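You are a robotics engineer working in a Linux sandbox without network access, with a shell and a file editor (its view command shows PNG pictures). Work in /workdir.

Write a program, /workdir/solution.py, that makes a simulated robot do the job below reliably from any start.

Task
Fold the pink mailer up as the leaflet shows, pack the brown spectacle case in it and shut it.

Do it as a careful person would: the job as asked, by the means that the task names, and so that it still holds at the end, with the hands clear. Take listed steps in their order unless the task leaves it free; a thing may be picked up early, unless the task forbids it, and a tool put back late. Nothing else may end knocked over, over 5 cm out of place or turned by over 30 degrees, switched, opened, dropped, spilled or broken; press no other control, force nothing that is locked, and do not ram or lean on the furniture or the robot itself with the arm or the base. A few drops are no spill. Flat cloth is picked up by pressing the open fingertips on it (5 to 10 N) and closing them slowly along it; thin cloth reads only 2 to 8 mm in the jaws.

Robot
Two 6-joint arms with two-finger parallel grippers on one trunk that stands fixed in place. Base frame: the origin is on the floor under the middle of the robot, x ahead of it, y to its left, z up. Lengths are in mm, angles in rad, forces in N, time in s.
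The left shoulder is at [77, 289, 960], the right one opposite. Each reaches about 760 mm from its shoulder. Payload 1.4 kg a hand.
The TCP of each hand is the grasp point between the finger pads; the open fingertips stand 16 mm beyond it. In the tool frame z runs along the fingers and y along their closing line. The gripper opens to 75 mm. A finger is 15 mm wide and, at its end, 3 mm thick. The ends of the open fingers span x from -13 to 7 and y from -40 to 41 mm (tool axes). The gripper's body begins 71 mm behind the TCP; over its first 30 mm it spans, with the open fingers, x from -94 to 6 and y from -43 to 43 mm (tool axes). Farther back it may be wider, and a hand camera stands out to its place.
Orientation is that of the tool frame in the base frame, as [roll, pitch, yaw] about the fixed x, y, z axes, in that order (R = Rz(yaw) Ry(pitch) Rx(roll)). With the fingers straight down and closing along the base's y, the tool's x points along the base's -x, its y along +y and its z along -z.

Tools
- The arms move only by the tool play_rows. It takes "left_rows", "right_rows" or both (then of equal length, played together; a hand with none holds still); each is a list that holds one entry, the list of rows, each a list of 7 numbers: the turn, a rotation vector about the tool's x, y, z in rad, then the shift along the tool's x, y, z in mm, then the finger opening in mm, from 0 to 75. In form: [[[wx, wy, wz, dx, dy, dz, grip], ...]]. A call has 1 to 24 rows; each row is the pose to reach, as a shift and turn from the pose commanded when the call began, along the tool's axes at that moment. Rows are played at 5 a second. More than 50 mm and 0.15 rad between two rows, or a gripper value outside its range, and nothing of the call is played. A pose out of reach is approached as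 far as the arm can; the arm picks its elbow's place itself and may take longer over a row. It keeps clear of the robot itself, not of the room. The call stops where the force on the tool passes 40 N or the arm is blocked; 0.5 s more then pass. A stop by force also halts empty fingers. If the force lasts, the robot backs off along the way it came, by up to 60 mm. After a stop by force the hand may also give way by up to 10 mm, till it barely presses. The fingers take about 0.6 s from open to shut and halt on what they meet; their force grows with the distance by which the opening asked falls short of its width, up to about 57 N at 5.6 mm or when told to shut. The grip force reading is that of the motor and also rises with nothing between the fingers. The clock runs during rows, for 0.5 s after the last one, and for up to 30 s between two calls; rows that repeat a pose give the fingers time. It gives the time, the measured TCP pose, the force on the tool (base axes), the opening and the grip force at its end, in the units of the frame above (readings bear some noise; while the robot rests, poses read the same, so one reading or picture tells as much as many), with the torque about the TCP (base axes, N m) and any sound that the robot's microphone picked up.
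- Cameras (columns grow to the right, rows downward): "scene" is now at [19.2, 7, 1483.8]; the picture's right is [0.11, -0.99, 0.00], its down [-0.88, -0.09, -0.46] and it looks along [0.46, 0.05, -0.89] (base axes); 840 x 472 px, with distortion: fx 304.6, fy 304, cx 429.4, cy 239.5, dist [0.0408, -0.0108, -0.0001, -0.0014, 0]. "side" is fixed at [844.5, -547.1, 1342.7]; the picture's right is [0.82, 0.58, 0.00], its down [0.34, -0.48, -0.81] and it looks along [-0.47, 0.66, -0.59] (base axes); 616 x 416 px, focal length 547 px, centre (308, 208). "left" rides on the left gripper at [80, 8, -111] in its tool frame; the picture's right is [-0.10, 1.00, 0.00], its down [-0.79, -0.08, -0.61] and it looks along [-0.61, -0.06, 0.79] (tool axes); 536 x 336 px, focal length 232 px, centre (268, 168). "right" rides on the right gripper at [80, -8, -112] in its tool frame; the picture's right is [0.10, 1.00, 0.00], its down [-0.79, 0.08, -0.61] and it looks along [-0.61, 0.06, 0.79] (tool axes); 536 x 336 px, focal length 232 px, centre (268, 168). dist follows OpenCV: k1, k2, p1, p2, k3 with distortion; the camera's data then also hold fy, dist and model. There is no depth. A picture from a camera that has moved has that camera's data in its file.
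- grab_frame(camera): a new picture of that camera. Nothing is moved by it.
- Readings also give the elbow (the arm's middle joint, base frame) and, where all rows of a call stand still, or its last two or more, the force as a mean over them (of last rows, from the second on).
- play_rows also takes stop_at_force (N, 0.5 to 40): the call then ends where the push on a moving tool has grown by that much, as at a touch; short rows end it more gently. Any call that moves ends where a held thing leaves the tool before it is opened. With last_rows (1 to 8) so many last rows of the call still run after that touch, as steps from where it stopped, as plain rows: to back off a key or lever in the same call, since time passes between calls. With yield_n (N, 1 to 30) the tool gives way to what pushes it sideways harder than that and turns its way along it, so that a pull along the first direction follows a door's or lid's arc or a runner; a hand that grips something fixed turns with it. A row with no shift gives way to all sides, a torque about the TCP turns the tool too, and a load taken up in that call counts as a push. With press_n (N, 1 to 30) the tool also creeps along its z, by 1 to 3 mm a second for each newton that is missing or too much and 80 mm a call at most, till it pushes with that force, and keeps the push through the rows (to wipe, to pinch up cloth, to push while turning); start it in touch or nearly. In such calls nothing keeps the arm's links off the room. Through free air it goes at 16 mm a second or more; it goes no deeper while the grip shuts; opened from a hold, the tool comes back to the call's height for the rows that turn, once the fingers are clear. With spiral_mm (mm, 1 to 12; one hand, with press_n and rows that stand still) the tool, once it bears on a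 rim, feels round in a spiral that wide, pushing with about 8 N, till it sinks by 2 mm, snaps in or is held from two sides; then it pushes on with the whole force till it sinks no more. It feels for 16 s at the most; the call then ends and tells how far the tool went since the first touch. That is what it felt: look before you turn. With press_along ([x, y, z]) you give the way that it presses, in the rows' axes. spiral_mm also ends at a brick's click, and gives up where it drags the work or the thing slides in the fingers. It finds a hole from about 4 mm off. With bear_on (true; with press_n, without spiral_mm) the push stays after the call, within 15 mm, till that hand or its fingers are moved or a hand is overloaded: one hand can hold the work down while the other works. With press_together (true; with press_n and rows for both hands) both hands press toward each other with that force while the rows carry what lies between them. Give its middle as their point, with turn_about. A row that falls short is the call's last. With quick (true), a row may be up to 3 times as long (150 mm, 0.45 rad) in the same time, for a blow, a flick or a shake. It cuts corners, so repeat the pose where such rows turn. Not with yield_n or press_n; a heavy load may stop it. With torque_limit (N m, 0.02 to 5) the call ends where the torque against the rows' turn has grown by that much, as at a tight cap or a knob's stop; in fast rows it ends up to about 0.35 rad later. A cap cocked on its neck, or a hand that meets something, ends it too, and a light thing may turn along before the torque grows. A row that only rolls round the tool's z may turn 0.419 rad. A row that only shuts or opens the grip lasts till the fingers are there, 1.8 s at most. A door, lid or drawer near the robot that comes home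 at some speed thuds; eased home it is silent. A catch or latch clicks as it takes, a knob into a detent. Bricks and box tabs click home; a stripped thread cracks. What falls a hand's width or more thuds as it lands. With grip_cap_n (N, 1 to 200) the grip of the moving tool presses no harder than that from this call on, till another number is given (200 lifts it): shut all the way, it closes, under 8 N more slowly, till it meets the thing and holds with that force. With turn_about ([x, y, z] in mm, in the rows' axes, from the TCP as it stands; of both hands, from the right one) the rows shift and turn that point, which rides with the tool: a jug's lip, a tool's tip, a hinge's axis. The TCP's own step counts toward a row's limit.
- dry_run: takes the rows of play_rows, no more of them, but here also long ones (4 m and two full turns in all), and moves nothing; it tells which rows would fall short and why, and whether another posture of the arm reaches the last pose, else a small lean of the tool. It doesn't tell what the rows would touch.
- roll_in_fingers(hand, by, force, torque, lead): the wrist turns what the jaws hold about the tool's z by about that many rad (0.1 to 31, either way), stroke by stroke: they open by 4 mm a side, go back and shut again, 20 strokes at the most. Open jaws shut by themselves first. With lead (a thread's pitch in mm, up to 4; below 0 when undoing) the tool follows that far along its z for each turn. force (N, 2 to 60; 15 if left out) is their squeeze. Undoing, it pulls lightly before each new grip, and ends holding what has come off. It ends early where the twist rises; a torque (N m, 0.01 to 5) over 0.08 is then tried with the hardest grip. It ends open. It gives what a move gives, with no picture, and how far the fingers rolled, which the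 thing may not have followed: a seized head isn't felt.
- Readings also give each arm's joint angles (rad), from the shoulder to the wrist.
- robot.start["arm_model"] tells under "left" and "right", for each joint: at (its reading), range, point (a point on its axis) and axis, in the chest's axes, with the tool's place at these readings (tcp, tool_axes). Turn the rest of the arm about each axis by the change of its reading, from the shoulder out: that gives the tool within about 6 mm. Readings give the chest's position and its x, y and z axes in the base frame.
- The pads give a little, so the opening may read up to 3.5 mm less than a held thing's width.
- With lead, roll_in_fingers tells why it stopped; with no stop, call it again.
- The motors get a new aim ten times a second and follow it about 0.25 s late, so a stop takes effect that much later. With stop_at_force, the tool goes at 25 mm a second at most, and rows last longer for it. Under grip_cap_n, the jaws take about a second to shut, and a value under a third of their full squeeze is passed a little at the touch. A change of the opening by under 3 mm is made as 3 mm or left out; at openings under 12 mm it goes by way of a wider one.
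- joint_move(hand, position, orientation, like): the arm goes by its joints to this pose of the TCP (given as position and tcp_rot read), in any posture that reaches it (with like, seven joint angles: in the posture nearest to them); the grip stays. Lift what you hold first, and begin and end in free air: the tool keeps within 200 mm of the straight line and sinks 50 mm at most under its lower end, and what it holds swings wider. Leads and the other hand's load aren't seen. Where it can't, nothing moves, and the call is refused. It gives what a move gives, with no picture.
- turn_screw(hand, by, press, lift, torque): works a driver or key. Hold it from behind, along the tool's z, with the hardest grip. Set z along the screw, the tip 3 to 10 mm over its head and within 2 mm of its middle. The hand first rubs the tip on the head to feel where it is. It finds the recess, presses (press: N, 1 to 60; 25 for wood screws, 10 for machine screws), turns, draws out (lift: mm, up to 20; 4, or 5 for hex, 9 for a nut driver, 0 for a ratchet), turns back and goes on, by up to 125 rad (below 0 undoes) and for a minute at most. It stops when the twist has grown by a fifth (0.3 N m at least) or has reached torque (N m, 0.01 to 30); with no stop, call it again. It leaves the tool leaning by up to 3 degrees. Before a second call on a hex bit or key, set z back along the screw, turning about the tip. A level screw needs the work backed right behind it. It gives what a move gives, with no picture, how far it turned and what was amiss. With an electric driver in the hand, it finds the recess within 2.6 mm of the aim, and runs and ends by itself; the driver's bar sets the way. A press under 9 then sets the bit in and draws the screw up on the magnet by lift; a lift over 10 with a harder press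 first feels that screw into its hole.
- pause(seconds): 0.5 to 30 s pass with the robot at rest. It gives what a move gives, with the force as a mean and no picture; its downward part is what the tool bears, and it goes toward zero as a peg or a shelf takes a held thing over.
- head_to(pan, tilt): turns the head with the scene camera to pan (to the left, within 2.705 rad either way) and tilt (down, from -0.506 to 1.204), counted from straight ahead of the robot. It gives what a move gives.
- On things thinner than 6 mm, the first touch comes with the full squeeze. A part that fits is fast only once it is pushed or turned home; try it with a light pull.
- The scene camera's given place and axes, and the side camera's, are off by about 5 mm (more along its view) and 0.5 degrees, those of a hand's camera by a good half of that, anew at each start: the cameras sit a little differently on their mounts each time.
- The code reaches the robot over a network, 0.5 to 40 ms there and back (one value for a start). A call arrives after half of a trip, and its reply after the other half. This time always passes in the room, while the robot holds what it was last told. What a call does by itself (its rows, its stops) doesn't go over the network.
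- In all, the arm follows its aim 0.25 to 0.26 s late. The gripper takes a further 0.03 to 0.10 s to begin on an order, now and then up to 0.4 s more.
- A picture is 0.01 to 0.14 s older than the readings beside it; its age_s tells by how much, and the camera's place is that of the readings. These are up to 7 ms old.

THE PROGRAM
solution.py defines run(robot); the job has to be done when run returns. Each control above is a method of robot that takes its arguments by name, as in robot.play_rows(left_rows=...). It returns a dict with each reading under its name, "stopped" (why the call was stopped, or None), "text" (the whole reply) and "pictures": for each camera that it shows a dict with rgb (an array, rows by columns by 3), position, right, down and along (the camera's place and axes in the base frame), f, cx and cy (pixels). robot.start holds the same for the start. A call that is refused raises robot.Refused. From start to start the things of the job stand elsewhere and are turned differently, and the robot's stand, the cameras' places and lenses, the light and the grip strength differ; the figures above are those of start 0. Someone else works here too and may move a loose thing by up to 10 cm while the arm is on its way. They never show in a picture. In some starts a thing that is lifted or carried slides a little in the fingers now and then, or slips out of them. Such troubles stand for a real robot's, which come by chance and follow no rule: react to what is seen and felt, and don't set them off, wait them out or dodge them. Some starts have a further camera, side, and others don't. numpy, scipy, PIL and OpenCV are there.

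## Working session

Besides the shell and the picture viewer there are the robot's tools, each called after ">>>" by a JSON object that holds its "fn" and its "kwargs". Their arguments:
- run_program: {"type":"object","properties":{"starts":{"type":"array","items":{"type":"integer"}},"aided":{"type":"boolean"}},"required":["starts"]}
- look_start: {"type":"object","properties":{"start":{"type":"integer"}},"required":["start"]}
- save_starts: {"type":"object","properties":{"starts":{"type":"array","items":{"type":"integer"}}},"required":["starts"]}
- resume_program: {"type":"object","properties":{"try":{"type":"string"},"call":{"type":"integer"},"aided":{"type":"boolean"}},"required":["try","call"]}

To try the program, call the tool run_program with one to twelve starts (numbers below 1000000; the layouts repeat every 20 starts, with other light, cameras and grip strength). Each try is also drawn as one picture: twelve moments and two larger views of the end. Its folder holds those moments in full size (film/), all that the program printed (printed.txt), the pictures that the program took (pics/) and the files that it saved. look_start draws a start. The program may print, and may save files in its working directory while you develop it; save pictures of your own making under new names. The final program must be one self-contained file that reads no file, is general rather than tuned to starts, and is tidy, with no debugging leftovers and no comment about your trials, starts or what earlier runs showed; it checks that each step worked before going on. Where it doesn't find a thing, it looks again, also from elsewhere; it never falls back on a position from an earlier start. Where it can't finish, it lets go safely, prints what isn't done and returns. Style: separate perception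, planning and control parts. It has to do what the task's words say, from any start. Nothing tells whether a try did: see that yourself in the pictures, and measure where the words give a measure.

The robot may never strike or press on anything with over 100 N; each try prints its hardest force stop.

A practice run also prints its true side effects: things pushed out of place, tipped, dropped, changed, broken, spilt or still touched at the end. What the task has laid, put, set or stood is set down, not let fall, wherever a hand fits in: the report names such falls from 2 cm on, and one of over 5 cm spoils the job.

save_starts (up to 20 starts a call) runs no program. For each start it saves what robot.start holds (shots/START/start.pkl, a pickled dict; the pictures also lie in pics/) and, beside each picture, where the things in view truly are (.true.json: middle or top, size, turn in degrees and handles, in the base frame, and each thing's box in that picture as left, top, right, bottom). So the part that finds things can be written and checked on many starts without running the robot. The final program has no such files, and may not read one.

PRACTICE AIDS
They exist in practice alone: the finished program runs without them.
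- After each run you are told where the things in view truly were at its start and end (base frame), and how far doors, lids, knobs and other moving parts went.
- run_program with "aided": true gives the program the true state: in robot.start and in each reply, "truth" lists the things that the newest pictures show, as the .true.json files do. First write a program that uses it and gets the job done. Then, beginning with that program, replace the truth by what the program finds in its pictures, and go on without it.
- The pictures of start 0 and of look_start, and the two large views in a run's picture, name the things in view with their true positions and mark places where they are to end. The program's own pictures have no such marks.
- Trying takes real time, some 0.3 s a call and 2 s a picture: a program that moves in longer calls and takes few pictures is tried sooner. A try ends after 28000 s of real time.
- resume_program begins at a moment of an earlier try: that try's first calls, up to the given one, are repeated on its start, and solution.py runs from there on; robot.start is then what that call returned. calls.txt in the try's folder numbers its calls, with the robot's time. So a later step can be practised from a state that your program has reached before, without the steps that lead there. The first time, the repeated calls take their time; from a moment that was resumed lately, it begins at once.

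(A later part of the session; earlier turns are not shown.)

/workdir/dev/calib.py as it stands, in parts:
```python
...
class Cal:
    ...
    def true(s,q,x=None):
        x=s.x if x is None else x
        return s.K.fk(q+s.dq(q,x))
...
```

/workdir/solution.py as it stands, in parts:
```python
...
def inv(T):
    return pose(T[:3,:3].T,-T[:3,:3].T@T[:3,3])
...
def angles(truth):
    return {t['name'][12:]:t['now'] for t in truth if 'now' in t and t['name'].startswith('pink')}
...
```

```bash
mkdir -p /workdir/src; cd /workdir/src; cat > p1_maths.py <<'E'
"""Fold a roll-end mailer, pack a spectacle case in it and shut it, with two arms.

Lengths are in mm, forces in N; angles are in degrees, but for the joints (rad).
The mailer's frame has its origin on the table under the middle of the base,
x toward the mailer's right, y toward its lid and z up.
"""
import cv2
import numpy as np
from scipy.ndimage import map_coordinates
from scipy.optimize import least_squares
from scipy.spatial.transform import Rotation

# ------------------------------------------------------------------ maths

X, Y, Z = np.eye(3)


def unit(v):
    v = np.asarray(v, float)
    return v / np.linalg.norm(v)


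def cos(degrees):
    return np.cos(np.radians(degrees))


def sin(degrees):
    return np.sin(np.radians(degrees))


def rotation(vector):
    """The matrix of a rotation vector in rad."""
    return cv2.Rodrigues(np.asarray(vector, float))[0]


def turn(axis, degrees):
    return rotation(np.asarray(axis) * np.radians(degrees))


def rotation_vector(matrix):
    return Rotation.from_matrix(matrix).as_rotvec()


def pose(matrix, position):
    result = np.eye(4)
    result[:3, :3], result[:3, 3] = matrix, position
    return result


def inverse(frame):
    return pose(frame[:3, :3].T, -frame[:3, :3].T @ frame[:3, 3])


def apply(frame, points):
    return np.asarray(points, float) @ frame[:3, :3].T + frame[:3, 3]


def nudge(change):
    """The pose for a turn (three values in degrees) and a shift (three values)."""
    return pose(rotation(np.radians(change[:3])), change[3:6])


def difference(a, b):
    """The nudge that leads from pose a to pose b."""
    step = inverse(a) @ b
    return np.r_[np.degrees(rotation_vector(step[:3, :3])), step[:3, 3]]


def between(a, b, share):
    return a @ nudge(difference(a, b) * share)


def heading(frame):
    return np.degrees(np.arctan2(frame[1, 0], frame[0, 0]))


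def wrap(degrees):
    return (degrees + 180) % 360 - 180

E
cat > p2_model.py <<'E'

# ------------------------------------------------------------------ the mailer

TABLE_Z = 740.0
BOARD = 2.8


def on_table(x, y, yaw):
    return pose(turn(Z, yaw), [x, y, TABLE_Z])


def blank_panels():
    """name: (parent, a point on the crease, way out from the crease, outline), all flat."""
    def mirrored(half):
        return half + [(-x, y) for x, y in half[::-1]]

    notch = [(10 * sin(a), -108 + 10 * cos(a)) for a in (15, 40, 65, 90)]
    tuck = [(84, 217.5), (84, 242), (82, 251), (77, 257.5), (70, 261.5), (62, 262.5)]
    ear = [(95, 58.5), (146, 59), (149, 62), (149, 90), (137, 98), (124, 104), (95, 106.5)]
    wing = [(87.5, 110.5), (100, 115), (111, 124), (124, 142), (130.5, 159), (130.5, 196),
            (87.5, 211)]
    panels = {
        "base": (None, None, None, mirrored([(98, -56.5), (98, 56.5)])),
        "front": ("base", -56.5 * Y, -Y, mirrored(notch + [(95, -108), (95, -56.5)])),
        "back": ("base", 56.5 * Y, Y, mirrored([(95, 56.5), (95, 107.5)])),
        "lid": ("back", 107.5 * Y, Y, mirrored([(87.5, 107.5), (87.5, 217.5)])),
        "tuck": ("lid", 217.5 * Y, Y, mirrored(tuck)),
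    }
    for side, s in (("left", -1), ("right", 1)):
        def add(name, parent, x, outline, t=1):
            outline = [(s * a, t * b) for a, b in outline][::s * t]
            panels[f"{side} {name}"] = (parent, s * x * X, s * X, outline)

        add("outer", "base", 98, [(98, -56.5), (149.5, -56.5), (149.5, 56.5), (98, 56.5)])
        add("top", f"{side} outer", 149.5, [(149.5, -55), (156.5, -54), (156.5, 54), (149.5, 55)])
        add("inner", f"{side} top", 156.5,
            [(156.5, -54), (206.5, -51.5), (206.5, 51.5), (156.5, 54)])
        add("front ear", "front", 95, ear, -1)
        add("back ear", "back", 95, ear)
        add("wing", "lid", 87.5, wing)
    return panels


PANELS = blank_panels()
NAMES = list(PANELS)
BLANK_REACH = 280


def panel_poses(angles):
    """Takes each panel's flat coordinates (z from mid-board) into the mailer's frame."""
    poses = {"base": pose(np.eye(3), Z * BOARD / 2)}
    for name, (parent, crease, out, _) in PANELS.items():
        if parent:
            fold = turn((out[1], -out[0], 0), angles.get(name, 0))
            poses[name] = poses[parent] @ pose(fold, crease - fold @ crease)
    return np.array(list(poses.values()))


def blank_map():
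    """The flat blank at 2 px a mm, each panel drawn with its index, -1 around it."""
    labels = np.full((4 * BLANK_REACH,) * 2, -1, np.int32)
    for index, panel in enumerate(PANELS.values()):
        corners = np.round((np.array(panel[3]) + BLANK_REACH) * 2).astype(np.int32)
        cv2.fillPoly(labels, [corners], index)
    return labels


def blank_edges():
    """Points along every panel's outline: panel index, place and outward normal."""
    indices, points, normals = [], [], []
    for index, panel in enumerate(PANELS.values()):
        corners = np.c_[panel[3], np.zeros(len(panel[3]))]
        for a, b in zip(corners, np.roll(corners, -1, 0)):
            count = max(1, int(np.linalg.norm(b - a) / 4))
            for share in (np.arange(count) + 0.5) / count:
                indices.append(index)
                points.append(a + (b - a) * share)
                normals.append(unit(np.cross(b - a, Z)))
    return np.array(indices), np.array(points), np.array(normals)


BLANK_MAP = blank_map()
EDGE_PANEL, EDGE_POINT, EDGE_NORMAL = blank_edges()


def panel_at(points):
    """The panel index at flat coordinates, -1 off the blank."""
    cells = np.clip(np.round((points[..., :2] + BLANK_REACH) * 2), 0, len(BLANK_MAP) - 1)
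    cells = cells.astype(int)
    return BLANK_MAP[cells[..., 1], cells[..., 0]]


def first_hit(poses, eye, points):
    """For sight lines from the eye through the points: the first panel met, or -1."""
    nearest, hit = np.full(len(points), np.inf), np.full(len(points), -1)
    for index, frame in enumerate(poses):
        local = inverse(frame)
        start = apply(local, eye)
        way = apply(local, points) - start
        depth = (np.sign(start[2]) * BOARD / 2 - start[2]) / np.where(way[:, 2] == 0, 1e-9, way[:, 2])
        met = (depth > 0) & (depth < nearest) & (panel_at(start + way * depth[:, None]) == index)
        nearest[met], hit[met] = depth[met], index
    return hit

E
cat > p3_arm.py <<'E'

# ------------------------------------------------------------------ the arms' model

SIDES = {"left": 1, "right": -1}
OPEN = 75.0
TIP = np.array([2.5, 0, 16])
STIFFNESS = np.array([80, 80, 80, 10, 10, 10.0])


class Arm:
    """Kinematics of one arm, with the errors that its own camera has shown."""
    JOINTS = [0, 1, 3, 4, 5, 6]
    ERROR_SPREAD = np.array([4] * 6 + [1] * 6 + [0.3] * 3 + [2] * 3)

    def __init__(self, start, side):
        model = start["arm_model"][side]
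        chest = pose(np.array(start["chest axes"]).T, start["chest position"])
        self.side = side
        self.home = np.array(model["at"])[self.JOINTS]
        self.limits = np.array(model["range"])[self.JOINTS].T
        self.points = apply(chest, np.array(model["point"])[self.JOINTS])
        self.axes = [unit(chest[:3, :3] @ model["axis"][j]) for j in self.JOINTS]
        tool = Rotation.from_matrix(np.array(model["tool_axes"]).T).as_matrix()
        self.tool = chest @ pose(tool, model["tcp"])
        self.errors = np.zeros(len(self.ERROR_SPREAD))
        self.mount = inverse(read_pose(start, side)) @ camera_pose(start["pictures"][side])

    def chain(self, joints):
        """The tool's pose, and a point on each joint's axis with its direction."""
        frame, points, axes = np.eye(4), [], []
        for point, axis, angle in zip(self.points, self.axes, joints - self.home):
            points.append(apply(frame, point))
            axes.append(frame[:3, :3] @ axis)
            step = rotation(axis * angle)
            frame = frame @ pose(step, point - step @ point)
        return frame @ self.tool, np.array(points), np.array(axes)

    def jacobian(self, joints):
        frame, points, axes = self.chain(joints)
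        return frame, np.vstack([np.cross(axes, frame[:3, 3] - points).T, axes.T])

    def joint_errors(self, joints, errors=None):
        errors = self.errors if errors is None else errors
        return np.radians(errors[:6] + errors[6:12] * (joints - self.home))

    def true_pose(self, joints, errors=None):
        return self.chain(joints + self.joint_errors(joints, errors))[0]

    def true_camera(self, joints, errors=None):
        errors = self.errors if errors is None else errors
        return self.true_pose(joints, errors) @ self.mount @ nudge(errors[-6:])

    def solve(self, goal, joints, true=True):
        """The joint readings nearest to the given ones for a pose, and by how much they miss."""
        weights = np.array([1, 1, 1, 200, 200, 200.0])
        for _ in range(40):
            frame, jacobian = self.jacobian(joints + true * self.joint_errors(joints))
            miss = weights * np.r_[goal[:3, 3] - frame[:3, 3],
                                   rotation_vector(goal[:3, :3] @ frame[:3, :3].T)]
            if np.linalg.norm(miss) < 0.05:
                break
            jacobian = jacobian * weights[:, None]
            step = np.linalg.solve(jacobian.T @ jacobian + 25 * np.eye(6), jacobian.T @ miss)
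            joints = np.clip(joints + step * min(1, 0.4 / np.abs(step).max()), *self.limits)
        return joints, np.linalg.norm(miss)

    def read_joints(self, reading):
        joints = np.array(reading[f"{self.side}_joint angles"])[self.JOINTS]
        return self.solve(read_pose(reading, self.side), joints, true=False)[0]


def read_pose(reading, side):
    return pose(Rotation.from_euler("xyz", reading[f"{side}_tcp_rot"]).as_matrix(),
                reading[f"{side}_position"])


def camera_pose(picture):
    axes = np.c_[picture["right"], picture["down"], picture["along"]]
    return pose(Rotation.from_matrix(axes).as_matrix(), picture["position"])


def finger_corners(side, opening):
    """The hull of one finger in the tool's frame; side is +1 or -1 along its y."""
    sections = ((16, -2, 2.5), (0, -15, 6), (-20, -33, 14), (-40, -59, 22), (-56, -92, 28))
    return np.array([(x, side * (opening / 2 + y), z)
                     for z, back, thick in sections for x in (back, 8) for y in (0, thick)])


PALM = np.array([(x, y, z) for x in (-100, 10) for y in (-45, 45) for z in (-56, -90)])

E
cat > p4_vision.py <<'E'

# ------------------------------------------------------------------ perception


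class View:
    """One picture with its camera."""

    def __init__(self, picture, camera, table_colour=None):
        self.picture, self.camera = picture, camera
        self.rgb = cv2.GaussianBlur(picture["rgb"].astype(np.float32), (0, 0), 0.7) + 4
        self.chroma = np.log(self.rgb[..., [0, 2]] / self.rgb[..., [1]])
        self.free = np.ones(self.rgb.shape[:2], np.uint8)
        self.table_colour = self.find_table_colour() if table_colour is None else table_colour
        red, blue = np.moveaxis(self.chroma - self.table_colour, -1, 0)
        self.red, self.blue = red, blue
        self.pink = np.clip(np.minimum(red / 0.2, blue / 0.13), 0, 1).astype(np.float32)

    def pixels(self, points):
        """Where points in the camera's frame show."""
        p = self.picture
        depth = np.maximum(points[..., 2], 1)
        x, y = points[..., 0] / depth, points[..., 1] / depth
        if "dist" in p:
            k1, k2, p1, p2 = p["dist"][:4]
            r2 = np.minimum(x * x + y * y, 4)
            gain = 1 + k1 * r2 + k2 * r2 * r2
            x, y = (x * gain + 2 * p1 * x * y + p2 * (r2 + 2 * x * x),
                    y * gain + p1 * (r2 + 2 * y * y) + 2 * p2 * x * y)
        return np.stack([p["cx"] + p["f"] * x, p["cy"] + p.get("fy", p["f"]) * y], -1) - 0.5

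    def project(self, points):
        return self.pixels(apply(inverse(self.camera), points))

    def hide(self, points):
        """Leaves out the part of the picture that the hull of the points covers."""
        local = apply(inverse(self.camera), points)
        local = local[local[:, 2] > 10]
        if len(local) > 2:
            hull = cv2.convexHull(np.round(self.pixels(local)).astype(np.int32))
            cv2.fillConvexPoly(self.free, hull, 0)
            cv2.polylines(self.free, [hull], True, 0, 7)

    @staticmethod
    def sample(image, pixels, outside=0.0):
        return map_coordinates(image, [pixels[..., 1], pixels[..., 0]], order=1, cval=outside)

    def from_above(self, image, height=0.0):
        """The image as a map of the table, one cell for each point of GRID."""
        return self.sample(image.astype(np.float32), self.project(GRID + Z * height))

    def find_table_colour(self):
        green = self.from_above(self.rgb[..., 1])
        lit = green > 0.6 * np.percentile(green[green > 0], 90)
        colours = np.stack([self.from_above(self.chroma[..., k])[lit] for k in (0, 1)], -1)
        colours = colours[np.abs(colours - [0.06, -0.14]).max(1) < 0.16]
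        return np.median(colours, 0)


CELL = 4.0
GRID = np.stack(np.meshgrid(np.arange(-100, 1000, CELL), np.arange(-560, 700, CELL), [TABLE_Z],
                            indexing="ij"), -1)[:, :, 0]


def find_blank(view, yaws=range(-180, 180, 3)):
    """Matches the flat blank's shape on the table: its frame and the share of it that is seen."""
    pink = view.from_above(view.pink * view.free, BOARD)
    bare = view.from_above((np.hypot(view.red, view.blue) < 0.1) & (view.rgb[..., 1] > 70)
                           & (view.free > 0), BOARD)
    span = np.arange(-BLANK_REACH - 20, BLANK_REACH + 21, CELL)
    around = np.stack(np.meshgrid(span, span, [0], indexing="ij"), -1)[:, :, 0]
    best = (-np.inf, None)
    for yaw in yaws:
        inside = (panel_at(around @ turn(Z, yaw)) >= 0).astype(np.float32)
        ring = cv2.dilate(inside, np.ones((11, 11))) - inside
        score = (cv2.filter2D(pink, -1, inside - ring, borderType=cv2.BORDER_CONSTANT)
                 - cv2.filter2D(bare, -1, inside, borderType=cv2.BORDER_CONSTANT)) / inside.sum()
        if score.max() > best[0]:
            x, y, _ = GRID[np.unravel_index(score.argmax(), score.shape)]
            best = (score.max(), on_table(x, y, yaw))
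    return best[1], best[0]


class Outline:
    """The mailer's edges that a view should show, for a guess at its frame and angles."""

    def __init__(self, view, frame, angles):
        poses = panel_poses(angles)
        eye = apply(inverse(frame), view.camera[:3, 3])
        facing = np.sign([apply(inverse(p), eye)[2] for p in poses])
        flat = EDGE_POINT + Z * BOARD / 2 * facing[EDGE_PANEL, None]

        def place(points):
            return place_points(poses, EDGE_PANEL, points)

        def show(points):
            return view.project(apply(frame, place(points)))

        pixels = show(flat)
        along = show(flat + 0.5 * np.cross(Z, EDGE_NORMAL)) - pixels
        normals = along[:, ::-1] * [1, -1] / (np.linalg.norm(along, axis=1)[:, None] + 1e-9)
        spread = ((show(flat + 0.5 * EDGE_NORMAL) - pixels) * normals).sum(1) * 2
        normals *= np.sign(spread)[:, None]
        mm_a_pixel = 1 / np.maximum(np.abs(spread), 0.02)[:, None]
        ahead = apply(inverse(view.camera) @ frame, place(flat))[:, 2] > 20
        seen = (ahead & (np.abs(spread) > 0.1) & (view.sample(view.free, pixels) > 0)
                & (first_hit(poses, eye, place(flat - EDGE_NORMAL)) == EDGE_PANEL))
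        behind = np.maximum(*[first_hit(poses, eye, place(flat + EDGE_NORMAL * (1 + k * mm_a_pixel)))
                              for k in (1, 3)])
        self.panel, self.flat, self.behind = EDGE_PANEL[seen], flat[seen], behind[seen]
        self.pixels, self.normals = pixels[seen], normals[seen]


def place_points(poses, panels, points):
    return np.einsum("nij,nj->ni", poses[panels, :3, :3], points) + poses[panels, :3, 3]


def find_pink_rims(view, pixels, normals, reach):
    """Along each normal, the step from pink to something else: whether found, and how far off."""
    steps = np.arange(-reach - 3, reach + 3.1, 0.5)
    line = pixels[:, None] + normals[:, None] * steps[:, None]
    pink, free = view.sample(view.pink, line), view.sample(view.free, line)
    tint = view.sample(view.rgb[..., 0] - view.rgb[..., 1] * np.exp(view.table_colour[0]), line)
    inner, outer = (pink[:, :-12] + pink[:, 2:-10]) / 2, (pink[:, 12:] + pink[:, 10:-2]) / 2
    usable = (inner > 0.65) & (outer < 0.45) & (free[:, :-12] > 0) & (free[:, 12:] > 0)
    fall = np.maximum(tint[:, 5:-7] - tint[:, 7:-5], 0) * usable
    offsets = steps[6:-6]
    best = (fall * np.exp(-0.5 * (offsets / reach) ** 2)).argmax(1)
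    fall = np.maximum(tint[:, 5:-7] - tint[:, 7:-5], 0) * (np.abs(offsets - offsets[best, None]) <= 2)
    found = usable[np.arange(len(best)), best] & (fall.max(1) > 2.5)
    return found, (fall ** 2 * offsets).sum(1) / ((fall ** 2).sum(1) + 1e-9)


class Fit:
    """Lays the mailer's outline on a view.

    spread is how far its frame may be off (turns, then shifts, in its own axes);
    loose names the angles to fit as well, each with how far it may be off.
    """

    def __init__(self, view, frame, angles, spread, loose=None, reaches=(16, 8, 4, 2.5)):
        loose = loose or {}
        spread = np.r_[spread, list(loose.values())]

        def state(x):
            return frame @ nudge(x), {**angles, **{name: angles.get(name, 0) + change
                                                   for name, change in zip(loose, x[6:])}}

        x, self.share, self.count = np.zeros(len(spread)), 0.0, 0
        self.frame, self.angles, self.information = frame, angles, np.zeros((len(x), len(x)))
        for reach in reaches:
            outline = Outline(view, *state(x))
            rim = np.flatnonzero(outline.behind < 0)
            if len(rim) < 15:
                return
            found, offsets = find_pink_rims(view, outline.pixels[rim], outline.normals[rim], reach)
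            use = rim[found]
            goals = outline.pixels[use] + outline.normals[use] * offsets[found, None]
            noise = max(reach / 4, 1.0)

            def misses(x):
                now, folds = state(x)
                points = place_points(panel_poses(folds), outline.panel[use], outline.flat[use])
                return ((view.project(apply(now, points)) - goals) * outline.normals[use]).sum(1)

            for _ in range(4):
                miss = misses(x)
                slopes = np.stack([misses(x + 0.01 * e) - miss for e in np.eye(len(x))], -1) / 0.01
                weighted = slopes.T / (noise ** 2 + (2 * miss) ** 2)
                self.information = weighted @ slopes
                x = x - np.linalg.solve(self.information + np.diag(spread ** -2.0),
                                        weighted @ miss + x / spread ** 2)
        self.frame, self.angles = state(x)
        self.count = int((np.abs(misses(x)) < 1.2).sum())
        self.share = self.count / len(rim)
        self.doubt = np.sqrt(np.diag(np.linalg.inv(self.information + np.diag(spread ** -2.0))))

E
cat > p5_control.py <<'E'

# ------------------------------------------------------------------ control


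class Trouble(Exception):
    """A step of the job can't be done."""


class Way:
    """One stage of a hand's path: its pose, the force it exerts there and its opening."""

    def __init__(self, tool, force=(0, 0, 0), opening=None):
        self.tool, self.force, self.opening = tool, np.array(force, float), opening


class Hands:
    """Moves both soft arms, making up for their sag, their friction and the forces wanted."""

    def __init__(self, robot):
        self.robot, self.reading = robot, robot.start
        self.arms = {side: Arm(robot.start, side) for side in SIDES}
        self.commanded = {side: read_pose(robot.start, side) for side in SIDES}
        self.aim = {side: self.joints(side) for side in SIDES}
        self.goal = dict(self.aim)
        self.force = {side: np.zeros(3) for side in SIDES}
        self.sense = {side: np.zeros(6) for side in SIDES}
        self.opening = {side: OPEN for side in SIDES}
        self.friction = {side: np.radians([0.25, 0.65, 0.45, 0.25, 0.32, 0.28]) for side in SIDES}
        self.sag = {side: np.radians([0, 0.05, -0.12, 0.03, -0.03, 0]) for side in SIDES}

    def joints(self, side):
        return self.arms[side].read_joints(self.reading)

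    def tool(self, side):
        return self.arms[side].true_pose(self.joints(side))

    def width(self, side):
        return self.reading[f"{side}_grip_width"]

    def trace(self, side, frame, ways, step):
        """The joint angles, force and opening at even steps along straight stages."""
        arm, joints = self.arms[side], self.goal[side]
        last, stages = Way(arm.true_pose(joints), self.force[side], self.opening[side]), []
        for way in ways:
            way = Way(frame @ way.tool, frame[:3, :3] @ way.force,
                      last.opening if way.opening is None else way.opening)
            change = difference(last.tool, way.tool)
            count = 1 + int(max(np.linalg.norm(change[3:]) / step, np.linalg.norm(change[:3]) / 7,
                                np.linalg.norm(way.force - last.force) / 4,
                                abs(way.opening - last.opening) / 25))
            for share in np.arange(1, count + 1) / count:
                joints, miss = arm.solve(last.tool @ nudge(change * share), joints)
                if miss > 3:
                    raise Trouble(f"the {side} hand can't reach its place")
                stages.append((joints, last.force + (way.force - last.force) * share,
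                               last.opening + (way.opening - last.opening) * share))
            last = way
        return stages

    def follow(self, frame, step=12, **ways):
        """Each hand named passes through its ways, which are given in the frame."""
        self.play({side: self.trace(side, frame, path, step) for side, path in ways.items()})

    def swing(self, **goals):
        """Each hand named goes by its joints to a (joint angles, opening), in free air."""
        paths = {}
        for side, (joints, opening) in goals.items():
            count = 1 + int(np.abs((joints - self.goal[side]) * [2, 2, 2, 1, 1, 1]).max() / 0.12)
            paths[side] = [(self.goal[side] + (joints - self.goal[side]) * (k + 1) / count,
                            np.zeros(3), opening) for k in range(count)]
        self.play(paths)

    def aims(self, side, stages):
        """What to ask of the joints so that they come to the stages' angles and forces."""
        arm, result = self.arms[side], []
        for joints, force, opening in stages:
            change = joints - self.goal[side]
            self.sense[side] = np.where(np.abs(change) > 0.001, np.sign(change), self.sense[side])
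            lead = arm.jacobian(joints)[1][:3].T @ force / 1000 / STIFFNESS
            aim = joints + lead + self.friction[side] * self.sense[side] + self.sag[side]
            aim = np.clip(aim, arm.limits[0] + 0.01, arm.limits[1] - 0.01)
            change = difference(arm.chain(self.aim[side])[0], arm.chain(aim)[0])
            count = 1 + int(max(np.linalg.norm(change[3:]) / 45, np.linalg.norm(change[:3]) / 8))
            result += [(arm.chain(self.aim[side] + (aim - self.aim[side]) * (k + 1) / count)[0],
                        opening) for k in range(count)]
            self.aim[side], self.goal[side] = aim, joints
            self.force[side], self.opening[side] = force, opening
        return result

    def play(self, paths, **options):
        paths = {side: self.aims(side, stages) for side, stages in paths.items()}
        length = max(map(len, paths.values()))
        for first in range(0, length, 24):
            rows = {}
            for side, path in paths.items():
                part = [path[(k + 1) * len(path) // length - 1 if (k + 1) * len(path) >= length else 0]
                        for k in range(first, min(first + 24, length))]
                steps = [difference(self.commanded[side], tool) for tool, _ in part]
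                rows[f"{side}_rows"] = [[[*np.radians(step[:3]).tolist(), *step[3:].tolist(),
                                          float(opening)] for step, (_, opening) in zip(steps, part)]]
                self.commanded[side] = part[-1][0]
            self.reading = self.robot.play_rows(**rows, **options)
            self.check()

    def check(self):
        extra = [l for l in self.reading['text'].split('\n') if not l.startswith(('clock', 'left_', 'right_', 'chest', 'head', 'left joints', 'right joints'))]
        if extra or self.reading['stopped']:
            print('  !!', self.reading['stopped'], extra)

E
cat > dbg.py <<'E'

import pickle, time
np.set_printoptions(suppress=True, linewidth=200)
LOG = []
TRUE_NAMES = {'front wall': 'front', 'back wall': 'back', 'lid': 'lid', 'tuck flap': 'tuck'}
for _s in SIDES:
    TRUE_NAMES.update({f'{_s} outer wall': f'{_s} outer', f'{_s} wall top': f'{_s} top', f'{_s} inner wall': f'{_s} inner', f'{_s} front ear': f'{_s} front ear', f'{_s} back ear': f'{_s} back ear', f'{_s} lid wing': f'{_s} wing'})
def true_frame(truth):
    m = [t for t in truth or [] if t['name'] == 'pink mailer']
    return on_table(*m[0]['centre'][:2], m[0]['yaw']) if m else None
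def true_angles(truth):
    return {TRUE_NAMES[t['name'][12:]]: t['now'] for t in truth or [] if t['name'][12:] in TRUE_NAMES and 'now' in t}
def slim(r): return {k: v for k, v in r.items() if k not in ('pictures', 'text', 'truth')}
def dump(robot): pickle.dump(dict(log=LOG, start=robot.start), open('log.pkl', 'wb'))
E
cat > x_cal.py <<'E'
def run(robot):
    H = Hands(robot); rng = np.random.default_rng(1)
    DOWN = np.diag([-1, 1, -1.])
    park = {s: H.arms[s].solve(pose(turn(Z, -20 * k) @ DOWN, [290, 340 * k, 960]), H.goal[s])[0] for s, k in SIDES.items()}
    H.swing(**{s: (park[s], 75) for s in SIDES})
    r = robot.grab_frame(camera='scene'); F = true_frame(r['truth'])
    LOG.append(dict(cam='scene', pic=r['pictures']['scene'], truth=r['truth'], r=slim(H.reading)))
    for s in SIDES:
        arm = H.arms[s]; n = 0
        while n < 22:
            tgt = apply(F, [rng.uniform(-110, 110), rng.uniform(-70, 110), 0]); sh = arm.points[1] - tgt
            a0 = np.degrees(np.arctan2(sh[1], sh[0])); a = a0 + rng.uniform(-130, 130); t = rng.uniform(0, 48)
            R = turn((-sin(a), cos(a), 0), t) @ turn(Z, a0 + 180 + rng.uniform(-100, 100)) @ DOWN
            T = pose(R, tgt - R[:, 2] * rng.uniform(110, 200))
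            P = apply(T, [(0, 0, 16), (95, 0, -111), (-100, 45, -70), (-100, -45, -70), (-44, 0, -200), (0, 70, -60), (0, -70, -60)])
            if P[:, 2].min() < 810 or ((P[:, 0] < 260) & (P[:, 2] < 920)).any() or (P[:, :2].sum(1) * .707 > 520).any(): continue
            q, miss = arm.solve(T, park[s])
            if miss > .5 or (q < arm.limits[0] + .1).any() or (q > arm.limits[1] - .1).any() or q[2] > 2.8: continue
            up = arm.solve(pose(turn(Z, a0 + 180) @ DOWN, [360, 60 * SIDES[s], 930]), park[s])[0]
            H.swing(**{s: ((q + up + H.goal[s]) / 3, 75)}); H.swing(**{s: (q, 75)})
            r = robot.grab_frame(camera=s); n += 1
            LOG.append(dict(cam=s, pic=r['pictures'][s], truth=r['truth'], r=slim(H.reading), aim=H.aim[s], goal=H.goal[s], sense=H.sense[s].copy()))
        H.swing(**{s: (up, 75)}); H.swing(**{s: (park[s], 75)})
    dump(robot)
E
cat > mk <<'E'
#!/bin/sh
cd /workdir/src; cat p1_maths.py p2_model.py p3_arm.py p4_vision.py p5_control.py "$@" > ../solution.py; python3 -m py_compile ../solution.py
E
chmod +x mk; ./mk dbg.py x_cal.py
cat > lib.py <<'E'
for _f in 'p1_maths p2_model p3_arm p4_vision p5_control dbg'.split(): exec(compile(open(f'/workdir/src/{_f}.py').read(), _f, 'exec'))
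import json, glob, os, sys
E
cat > /tmp/t1.py <<'E'
exec(open('/workdir/src/lib.py').read())
for s in range(20):
    st=pickle.load(open(f'/workdir/shots/{s}/start.pkl','rb'))
    th=[t for f in glob.glob(f'/workdir/shots/{s}/pics/*.true.json') for t in json.load(open(f))['things']]
    F=true_frame(th);p=st['pictures']['scene'];t=time.time();v=View(p,camera_pose(p));G,sc=find_blank(v);t1=time.time()-t
    f=Fit(v,G,{},[.5,.5,5,15,15,5]);print(s,v.table_colour.round(2),round(sc,2),difference(F,G).round(1)[2:5],difference(F,f.frame).round(1),f.count,round(f.share,2),round(t1,1),round(time.time()-t-t1,2))
E
python3 /tmp/t1.py
```

```text
0 [ 0.08 -0.16] 0.76 [-1.   0.2  7.1] [ 0.4  0.1  0.3 -1.   7.8 -3. ] 264 0.74 0.7 0.04
1 [ 0.06 -0.12] 0.76 [-1.  -2.6  4.3] [  0.2   0.3  -0.3   0.9  13.3 -12.1] 271 0.75 0.7 0.04
2 [ 0.03 -0.12] 0.78 [ 0.  -5.8 -8. ] [-0.3  0.4  0.5 -4.6 -6.2 -5.1] 253 0.7 0.7 0.04
3 [-0.01 -0.12] 0.82 [ 1.  -0.9 -2.1] [ 0.6  0.3  0.  -4.3 -1.3  0.9] 250 0.7 0.7 0.04
4 [ 0.08 -0.15] 0.75 [ 0.  -0.6  2.2] [ 0.2  0.2 -0.8 -3.9  5.8 -8.2] 255 0.71 0.7 0.04
5 [ 0.04 -0.14] 0.9 [-1.  -7.4 -2.6] [ 0.3  0.1  0.2 -5.2 -2.8  2. ] 323 0.89 0.7 0.04
6 [ 0.03 -0.13] 0.82 [-1. -1.  7.] [ 0.6  0.1  0.4  1.8  8.4 -2.2] 336 0.93 0.7 0.05
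7 [ 0.05 -0.11] 0.82 [ 0.  -6.1  4.8] [ 0.3  0.3  0.1 -3.1  3.7 -3.1] 293 0.82 0.7 0.05
8 [ 0.06 -0.1 ] 0.8 [ 2.  -5.5  5.3] [-0.3  0.2  1.2 -6.   4.7 -3.7] 300 0.84 0.7 0.05
9 [ 0.03 -0.1 ] 0.87 [ 0.  -1.4 -2.4] [-0.1  0.3  0.1  3.6  0.7 -8.4] 300 0.83 0.7 0.04
10 [ 0.05 -0.14] 0.9 [ 0.  -0.5 -9. ] [-0.2  0.6 -0.4  0.3 -6.1 -5.1] 322 0.88 0.7 0.04
11 [ 0.04 -0.11] 0.88 [-1.   5.4  4.9] [0.5 0.3 0.1 3.6 1.2 7.9] 328 0.91 0.7 0.05
12 [ 0.03 -0.08] 0.76 [ -1.    5.  -13.1] [ -0.1  -0.3  -0.4   6.8 -11.   -5.5] 266 0.74 0.7 0.04
13 [ 0.06 -0.08] 0.62 [ 1.  -7.  -1.2] [  0.2  -0.1   0.5  -7.    5.1 -11. ] 263 0.73 0.7 0.04
14 [ 0.06 -0.13] 0.86 [ 0.  -2.3  7.5] [ 0.4 -0.1  0.7  0.2  9.4 -1.1] 255 0.71 0.7 0.05
15 [ 0.04 -0.15] 0.9 [ 1.  -0.  13.6] [ 0.8 -0.1  0.7 -0.8 11.4 -1.2] 336 0.94 0.7 0.05
16 [ 0.06 -0.12] 0.78 [-1.  10.9 11.7] [ 0.6 -0.2  0.3 10.7  7.2  1.3] 256 0.71 0.7 0.04
17 [ 0.02 -0.06] 0.93 [0.  0.4 9.5] [ 0.7  0.3 -0.3 -1.4  9.8  0.6] 322 0.9 0.7 0.04
18 [ 0.07 -0.15] 0.55 [ 1.   3.7 -8.7] [ 0.1  0.5 -0.1  3.5 -6.3 -7.3] 236 0.66 0.7 0.04
19 [ 0.09 -0.19] 0.78 [ 0.   8.5 -0.4] [ 0.6 -0.   0.5  6.3 -4.   9.1] 256 0.7 0.7 0.04
```

>>> {"fn": "run_program", "kwargs": {"starts": [1,7,12], "aided": true}}

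```text
start 1: the program ran to its end; ended at 221 s after 138 calls; force stops 0; side effects: none; picture: runs/018_start1/film.png
truly, at the start (base frame, mm): pink mailer middle [473.0, 84.0, 741.0], turned -68.0 degrees; brown spectacle case middle [722.0, -31.0, 756.0], turned -129.0 degrees; pink mailer inside top [477.0, 85.0, 743.0], turned -68.0 degrees; pink mailer left front ear middle [354.0, 165.0, 741.0], turned to -0.0 degrees (shut 90.0, open 0.0); pink mailer left outer wall middle [428.0, 199.0, 741.0], turned to -0.0 degrees (shut 90.0, open 0.0); pink mailer left wall top middle [417.0, 226.0, 741.0], turned to 0.0 degrees (shut 90.0, open 0.0); pink mailer left inner wall middle [407.0, 252.0, 741.0], turned to 0.0 degrees (shut 90.0, open 0.0); pink mailer front wall middle [397.0, 54.0, 741.0], turned to 0.0 degrees (shut 90.0, open 0.0); pink mailer left back ear middle [505.0, 225.0, 741.0], turned to 0.0 degrees (shut 90.0, open 0.0); pink mailer right front ear middle [442.0, -57.0, 741.0], turned to -0.0 degrees (shut 90.0, open 0.0); pink mailer back wall middle [550.0, 114.0, 741.0], turned to -0.0 degrees (shut 90.0, open 0.0); pink mailer left lid wing middle [587.0, 242.0, 741.0], turned to 0.0 degrees (shut 90.0, open 0.0); pink mailer right outer wall middle [519.0, -31.0, 741.0], turned to -0.0 degrees (shut 90.0, open 0.0); pink mailer right wall top middle [529.0, -58.0, 741.0], turned to 0.0 degrees (shut 90.0, open 0.0); pink mailer right inner wall middle [540.0, -85.0, 741.0], turned to 0.0 degrees (shut 90.0, open 0.0); pink mailer lid middle [624.0, 144.0, 741.0], turned to -0.0 degrees (shut 90.0, open 0.0)
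truly, at the end (base frame, mm): pink mailer middle [473.0, 84.0, 741.0], turned -68.0 degrees; brown spectacle case middle [722.0, -31.0, 756.0], turned -129.0 degrees; pink mailer inside top [477.0, 85.0, 743.0], turned -68.0 degrees; pink mailer left inner wall middle [407.0, 252.0, 741.0], turned to 0.0 degrees (shut 90.0, open 0.0); pink mailer left wall top middle [417.0, 226.0, 741.0], turned to 0.0 degrees (shut 90.0, open 0.0); pink mailer left front ear middle [354.0, 165.0, 741.0], turned to -0.0 degrees (shut 90.0, open 0.0); pink mailer left outer wall middle [428.0, 199.0, 741.0], turned to -0.0 degrees (shut 90.0, open 0.0); pink mailer left back ear middle [505.0, 225.0, 741.0], turned to 0.0 degrees (shut 90.0, open 0.0); pink mailer front wall middle [397.0, 54.0, 741.0], turned to 0.0 degrees (shut 90.0, open 0.0); pink mailer left lid wing middle [587.0, 242.0, 741.0], turned to 0.0 degrees (shut 90.0, open 0.0); pink mailer right front ear middle [442.0, -57.0, 741.0], turned to -0.0 degrees (shut 90.0, open 0.0); pink mailer back wall middle [550.0, 114.0, 741.0], turned to -0.0 degrees (shut 90.0, open 0.0); leaflet middle [681.0, 413.0, 873.0], turned -51.0 degrees; pink mailer right inner wall middle [540.0, -85.0, 741.0], turned to 0.0 degrees (shut 90.0, open 0.0); pink mailer right wall top middle [529.0, -58.0, 741.0], turned to 0.0 degrees (shut 90.0, open 0.0); pink mailer right outer wall middle [519.0, -31.0, 741.0], turned to -0.0 degrees (shut 90.0, open 0.0)
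truly, parts that move: pink mailer left front ear turns from 90 (shut) to 0 (open) degrees: -0 at the start, -0 to -0 on the way, -0 at the end; pink mailer left outer wall turns from 90 (shut) to 0 (open) degrees: -0 at the start, -0 to -0 on the way, -0 at the end; pink mailer left wall top turns from 90 (shut) to 0 (open) degrees: 0 at the start, 0 to 0 on the way, 0 at the end; pink mailer left inner wall turns from 90 (shut) to 0 (open) degrees: 0 at the start, 0 to 0 on the way, 0 at the end; pink mailer front wall turns from 90 (shut) to 0 (open) degrees: 0 at the start, 0 to 0 on the way, 0 at the end; pink mailer left back ear turns from 90 (shut) to 0 (open) degrees: 0 at the start, 0 to 0 on the way, 0 at the end; pink mailer right front ear turns from 90 (shut) to 0 (open) degrees: -0 at the start, -0 to -0 on the way, -0 at the end; pink mailer back wall turns from 90 (shut) to 0 (open) degrees: -0 at the start, -0 to -0 on the way, -0 at the end

start 7: the program ran to its end; ended at 197 s after 138 calls; force stops 0; side effects: none; picture: runs/018_start7/film.png
truly, at the start (base frame, mm): pink mailer middle [417.0, -6.0, 741.0], turned -12.0 degrees; brown spectacle case middle [655.0, -174.0, 756.0], turned -77.0 degrees; pink mailer inside top [418.0, -2.0, 743.0], turned -12.0 degrees; pink mailer left back ear middle [317.0, 98.0, 741.0], turned to 0.0 degrees (shut 90.0, open 0.0); pink mailer left lid wing middle [348.0, 176.0, 741.0], turned to 0.0 degrees (shut 90.0, open 0.0); pink mailer left outer wall middle [296.0, 20.0, 741.0], turned to -0.0 degrees (shut 90.0, open 0.0); pink mailer left wall top middle [268.0, 26.0, 741.0], turned to 0.0 degrees (shut 90.0, open 0.0); pink mailer front wall middle [400.0, -86.0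, 741.0], turned to 0.0 degrees (shut 90.0, open 0.0); pink mailer left inner wall middle [240.0, 32.0, 741.0], turned to 0.0 degrees (shut 90.0, open 0.0); pink mailer back wall middle [434.0, 75.0, 741.0], turned to -0.0 degrees (shut 90.0, open 0.0); pink mailer left front ear middle [284.0, -60.0, 741.0], turned to -0.0 degrees (shut 90.0, open 0.0); pink mailer lid middle [451.0, 153.0, 741.0], turned to -0.0 degrees (shut 90.0, open 0.0); pink mailer right front ear middle [518.0, -109.0, 741.0], turned to -0.0 degrees (shut 90.0, open 0.0); pink mailer tuck flap middle [467.0, 228.0, 741.0], turned to -0.0 degrees (shut 90.0, open 0.0); pink mailer right lid wing middle [554.0, 133.0, 741.0], turned to 0.0 degrees (shut 90.0, open 0.0); pink mailer right outer wall middle [539.0, -31.0, 741.0], turned to -0.0 degrees (shut 90.0, open 0.0)
truly, at the end (base frame, mm): pink mailer middle [417.0, -6.0, 741.0], turned -12.0 degrees; brown spectacle case middle [655.0, -174.0, 756.0], turned -77.0 degrees; pink mailer inside top [418.0, -2.0, 743.0], turned -12.0 degrees; pink mailer left lid wing middle [348.0, 176.0, 741.0], turned to 0.0 degrees (shut 90.0, open 0.0); pink mailer tuck flap middle [467.0, 228.0, 741.0], turned to -0.0 degrees (shut 90.0, open 0.0); pink mailer left back ear middle [317.0, 98.0, 741.0], turned to 0.0 degrees (shut 90.0, open 0.0); pink mailer lid middle [451.0, 153.0, 741.0], turned to -0.0 degrees (shut 90.0, open 0.0); pink mailer front wall middle [400.0, -86.0, 741.0], turned to 0.0 degrees (shut 90.0, open 0.0); pink mailer left front ear middle [284.0, -60.0, 741.0], turned to -0.0 degrees (shut 90.0, open 0.0); pink mailer back wall middle [434.0, 75.0, 741.0], turned to -0.0 degrees (shut 90.0, open 0.0); pink mailer left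 inner wall middle [240.0, 32.0, 741.0], turned to 0.0 degrees (shut 90.0, open 0.0); pink mailer left wall top middle [268.0, 26.0, 741.0], turned to 0.0 degrees (shut 90.0, open 0.0); pink mailer left outer wall middle [296.0, 20.0, 741.0], turned to -0.0 degrees (shut 90.0, open 0.0); pink mailer right front ear middle [518.0, -109.0, 741.0], turned to -0.0 degrees (shut 90.0, open 0.0); leaflet middle [663.0, 300.0, 873.0], turned -36.0 degrees; pink mailer right lid wing middle [554.0, 133.0, 741.0], turned to 0.0 degrees (shut 90.0, open 0.0)
truly, parts that move: pink mailer left back ear turns from 90 (shut) to 0 (open) degrees: 0 at the start, 0 to 0 on the way, 0 at the end; pink mailer left lid wing turns from 90 (shut) to 0 (open) degrees: 0 at the start, 0 to 0 on the way, 0 at the end; pink mailer left outer wall turns from 90 (shut) to 0 (open) degrees: -0 at the start, -0 to -0 on the way, -0 at the end; pink mailer left wall top turns from 90 (shut) to 0 (open) degrees: 0 at the start, 0 to 0 on the way, 0 at the end; pink mailer front wall turns from 90 (shut) to 0 (open) degrees: 0 at the start, 0 to 0 on the way, 0 at the end; pink mailer left inner wall turns from 90 (shut) to 0 (open) degrees: 0 at the start, 0 to 0 on the way, 0 at the end; pink mailer back wall turns from 90 (shut) to 0 (open) degrees: -0 at the start, -0 to -0 on the way, -0 at the end; pink mailer left front ear turns from 90 (shut) to 0 (open) degrees: -0 at the start, -0 to -0 on the way, -0 at the end

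start 12: the program ran to its end; ended at 201 s after 138 calls; force stops 0; side effects: none; picture: runs/018_start12/film.png
truly, at the start (base frame, mm): pink mailer middle [407.0, 110.0, 741.0], turned -17.0 degrees; brown spectacle case middle [624.0, -93.0, 756.0], turned -149.0 degrees; pink mailer inside top [408.0, 114.0, 743.0], turned -17.0 degrees; pink mailer left outer wall middle [289.0, 147.0, 741.0], turned to -0.0 degrees (shut 90.0, open 0.0); pink mailer left wall top middle [261.0, 155.0, 741.0], turned to 0.0 degrees (shut 90.0, open 0.0); pink mailer left inner wall middle [234.0, 164.0, 741.0], turned to 0.0 degrees (shut 90.0, open 0.0); pink mailer left back ear middle [317.0, 223.0, 741.0], turned to 0.0 degrees (shut 90.0, open 0.0); pink mailer left front ear middle [269.0, 68.0, 741.0], turned to -0.0 degrees (shut 90.0, open 0.0); pink mailer back wall middle [431.0, 189.0, 741.0], turned to -0.0 degrees (shut 90.0, open 0.0); pink mailer left lid wing middle [355.0, 298.0, 741.0], turned to 0.0 degrees (shut 90.0, open 0.0); pink mailer front wall middle [383.0, 32.0, 741.0], turned to 0.0 degrees (shut 90.0, open 0.0); pink mailer lid middle [455.0, 265.0, 741.0], turned to -0.0 degrees (shut 90.0, open 0.0); pink mailer right outer wall middle [526.0, 73.0, 741.0], turned to -0.0 degrees (shut 90.0, open 0.0); pink mailer right back ear middle [545.0, 152.0, 741.0], turned to 0.0 degrees (shut 90.0, open 0.0); pink mailer tuck flap middle [478.0, 339.0, 741.0], turned to -0.0 degrees (shut 90.0, open 0.0); pink mailer right front ear middle [497.0, -2.0, 741.0], turned to -0.0 degrees (shut 90.0, open 0.0)
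truly, at the end (base frame, mm): pink mailer middle [407.0, 110.0, 741.0], turned -17.0 degrees; brown spectacle case middle [624.0, -93.0, 756.0], turned -149.0 degrees; pink mailer inside top [408.0, 114.0, 743.0], turned -17.0 degrees; pink mailer left lid wing middle [355.0, 298.0, 741.0], turned to 0.0 degrees (shut 90.0, open 0.0); pink mailer left back ear middle [317.0, 223.0, 741.0], turned to 0.0 degrees (shut 90.0, open 0.0); pink mailer lid middle [455.0, 265.0, 741.0], turned to -0.0 degrees (shut 90.0, open 0.0); pink mailer left inner wall middle [234.0, 164.0, 741.0], turned to 0.0 degrees (shut 90.0, open 0.0); pink mailer left wall top middle [261.0, 155.0, 741.0], turned to 0.0 degrees (shut 90.0, open 0.0); pink mailer tuck flap middle [478.0, 339.0, 741.0], turned to -0.0 degrees (shut 90.0, open 0.0); pink mailer left outer wall middle [289.0, 147.0, 741.0], turned to -0.0 degrees (shut 90.0, open 0.0); pink mailer back wall middle [431.0, 189.0, 741.0], turned to -0.0 degrees (shut 90.0, open 0.0); pink mailer left front ear middle [269.0, 68.0, 741.0], turned to -0.0 degrees (shut 90.0, open 0.0); pink mailer right lid wing middle [556.0, 236.0, 741.0], turned to 0.0 degrees (shut 90.0, open 0.0); pink mailer right back ear middle [545.0, 152.0, 741.0], turned to 0.0 degrees (shut 90.0, open 0.0); leaflet middle [654.0, 378.0, 873.0], turned -37.0 degrees; pink mailer front wall middle [383.0, 32.0, 741.0], turned to 0.0 degrees (shut 90.0, open 0.0)
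truly, parts that move: pink mailer left outer wall turns from 90 (shut) to 0 (open) degrees: -0 at the start, -0 to -0 on the way, -0 at the end; pink mailer left wall top turns from 90 (shut) to 0 (open) degrees: 0 at the start, 0 to 0 on the way, 0 at the end; pink mailer left inner wall turns from 90 (shut) to 0 (open) degrees: 0 at the start, 0 to 0 on the way, 0 at the end; pink mailer left back ear turns from 90 (shut) to 0 (open) degrees: 0 at the start, 0 to 0 on the way, 0 at the end; pink mailer left front ear turns from 90 (shut) to 0 (open) degrees: -0 at the start, -0 to -0 on the way, -0 at the end; pink mailer back wall turns from 90 (shut) to 0 (open) degrees: -0 at the start, -0 to -0 on the way, -0 at the end; pink mailer left lid wing turns from 90 (shut) to 0 (open) degrees: 0 at the start, 0 to 0 on the way, 0 at the end; pink mailer front wall turns from 90 (shut) to 0 (open) degrees: 0 at the start, 0 to 0 on the way, 0 at the end
  !! None ['right hand out of reach, approached as far as the arm can: row 9 (row 9: the arm would meet the other arm; short by 15.0 mm and 0.122 rad)']
```

```bash
cd /workdir/src; cat > /tmp/t2.py <<'E'
exec(open('/workdir/src/lib.py').read())
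OUT={}
for s in(1,7,12):
    D=pickle.load(open(f'/workdir/runs/018_start{s}/log.pkl','rb'));F=true_frame(D['log'][0]['truth'])
    for side in SIDES:
        arm=Arm(D['start'],side);O=[];col=None;fr=[]
        for l in D['log']:
            if l['cam']!=side: continue
            q=arm.read_joints(l['r']);T=arm.chain(q)[0];v=View(l['pic'],arm.true_camera(q),col);col=v.table_colour
            for pts in(finger_corners(1,75),finger_corners(-1,75),PALM): v.hide(apply(arm.true_pose(q),pts))
            G,sc=find_blank(v,np.arange(-12,13,3)+heading(F))
            f=Fit(v,G,{},[4,4,4,15,15,15],reaches=(24,16,8,4,2.5))
            O.append((q,inverse(v.camera)@f.frame,f.information,f.share,f.count,l['sense']));fr.append(np.r_[np.degrees(l['aim']-q),l['sense']])
        OUT[s,side]=(arm,F,O);print(s,side,[round(o[3],2) for o in O],f.doubt.round(2))
        fr=np.array(fr);print('  fric',np.array([np.linalg.lstsq(np.c_[fr[:,6+j],np.ones(len(fr))],fr[:,j],rcond=None)[0] for j in range(6)]).T.round(2).tolist(),np.array([np.linalg.lstsq(np.c_[fr[:,6+j],np.ones(len(fr))],fr[:,j],rcond=None)[1][0]/len(fr) for j in range(6)]).__pow__(.5).round(2))
pickle.dump({k:v[1:] for k,v in OUT.items()},open('/tmp/cal.pkl','wb'))
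E
python3 /tmp/t2.py
```

```text
1 left [0.97, 0.93, 0.95, 0.93, 0.96, 0.97, 0.92, 0.94, 0.96, 0.97, 0.96, 0.94, 0.96, 0.96, 0.91, 0.94, 0.94, 0.97, 0.98, 0.93, 0.94, 0.97] [0.18 0.23 0.19 0.62 0.53 0.75]
  fric [[0.22, 0.8, 0.67, 0.46, 0.46, 0.37], [-0.03, 0.19, -0.34, 0.2, -0.03, -0.03]] [0.09 0.28 0.56 0.36 0.17 0.17]
1 right [0.98, 0.94, 0.92, 0.93, 0.93, 0.95, 0.96, 0.96, 0.98, 0.95, 0.94, 0.9, 0.92, 0.94, 0.92, 0.93, 0.95, 0.93, 0.98, 0.96, 0.91, 0.95] [0.09 0.1  0.07 0.3  0.1  0.31]
  fric [[0.18, 0.77, 0.45, 0.25, 0.43, 0.35], [0.02, -0.04, -0.15, -0.05, -0.04, -0.0]] [0.07 0.19 0.35 0.32 0.17 0.13]
7 left [0.89, 0.99, 0.89, 1.0, 0.94, 0.94, 0.93, 0.97, 0.98, 0.9, 0.95, 0.93, 0.98, 0.97, 0.95, 0.92, 0.94, 0.92, 0.97, 0.95, 0.87, 0.93] [0.09 0.14 0.1  0.17 0.25 0.27]
  fric [[0.24, 0.62, 0.35, 0.4, 0.44, 0.33], [0.04, -0.02, -0.03, -0.07, -0.02, 0.03]] [0.09 0.13 0.3  0.26 0.16 0.15]
7 right [0.97, 0.94, 0.95, 0.96, 0.91, 0.9, 0.96, 0.88, 0.87, 0.95, 0.87, 0.94, 0.91, 0.9, 0.98, 0.95, 0.96, 0.89, 0.93, 0.91, 0.94, 0.98] [0.25 0.46 0.14 0.56 0.36 1.43]
  fric [[0.23, 0.65, 0.37, 0.34, 0.37, 0.35], [-0.01, -0.07, 0.06, -0.1, -0.04, -0.03]] [0.09 0.19 0.27 0.26 0.17 0.15]
12 left [0.95, 0.89, 0.98, 0.94, 0.99, 0.96, 0.93, 0.93, 0.93, 0.97, 0.96, 0.92, 0.98, 0.94, 0.95, 0.89, 0.96, 0.94, 0.92, 0.99, 0.9, 0.95] [0.26 0.29 0.1  0.48 0.33 0.45]
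  fric [[0.21, 0.66, 0.5, 0.4, 0.48, 0.3], [0.01, 0.08, -0.11, -0.07, 0.08, -0.0]] [0.11 0.35 0.51 0.35 0.2  0.18]
12 right [0.91, 0.95, 0.96, 0.96, 0.93, 0.88, 0.94, 0.92, 0.91, 0.95, 0.93, 0.92, 0.97, 0.95, 0.93, 0.97, 0.97, 0.94, 0.91, 0.92, 0.96, 0.95] [0.13 0.13 0.11 0.42 0.14 0.47]
  fric [[0.24, 0.99, 0.51, 0.36, 0.37, 0.15], [0.17, 0.77, -1.35, 0.59, 0.42, -1.03]] [0.45 1.27 2.23 1.4  1.06 2.18]
```

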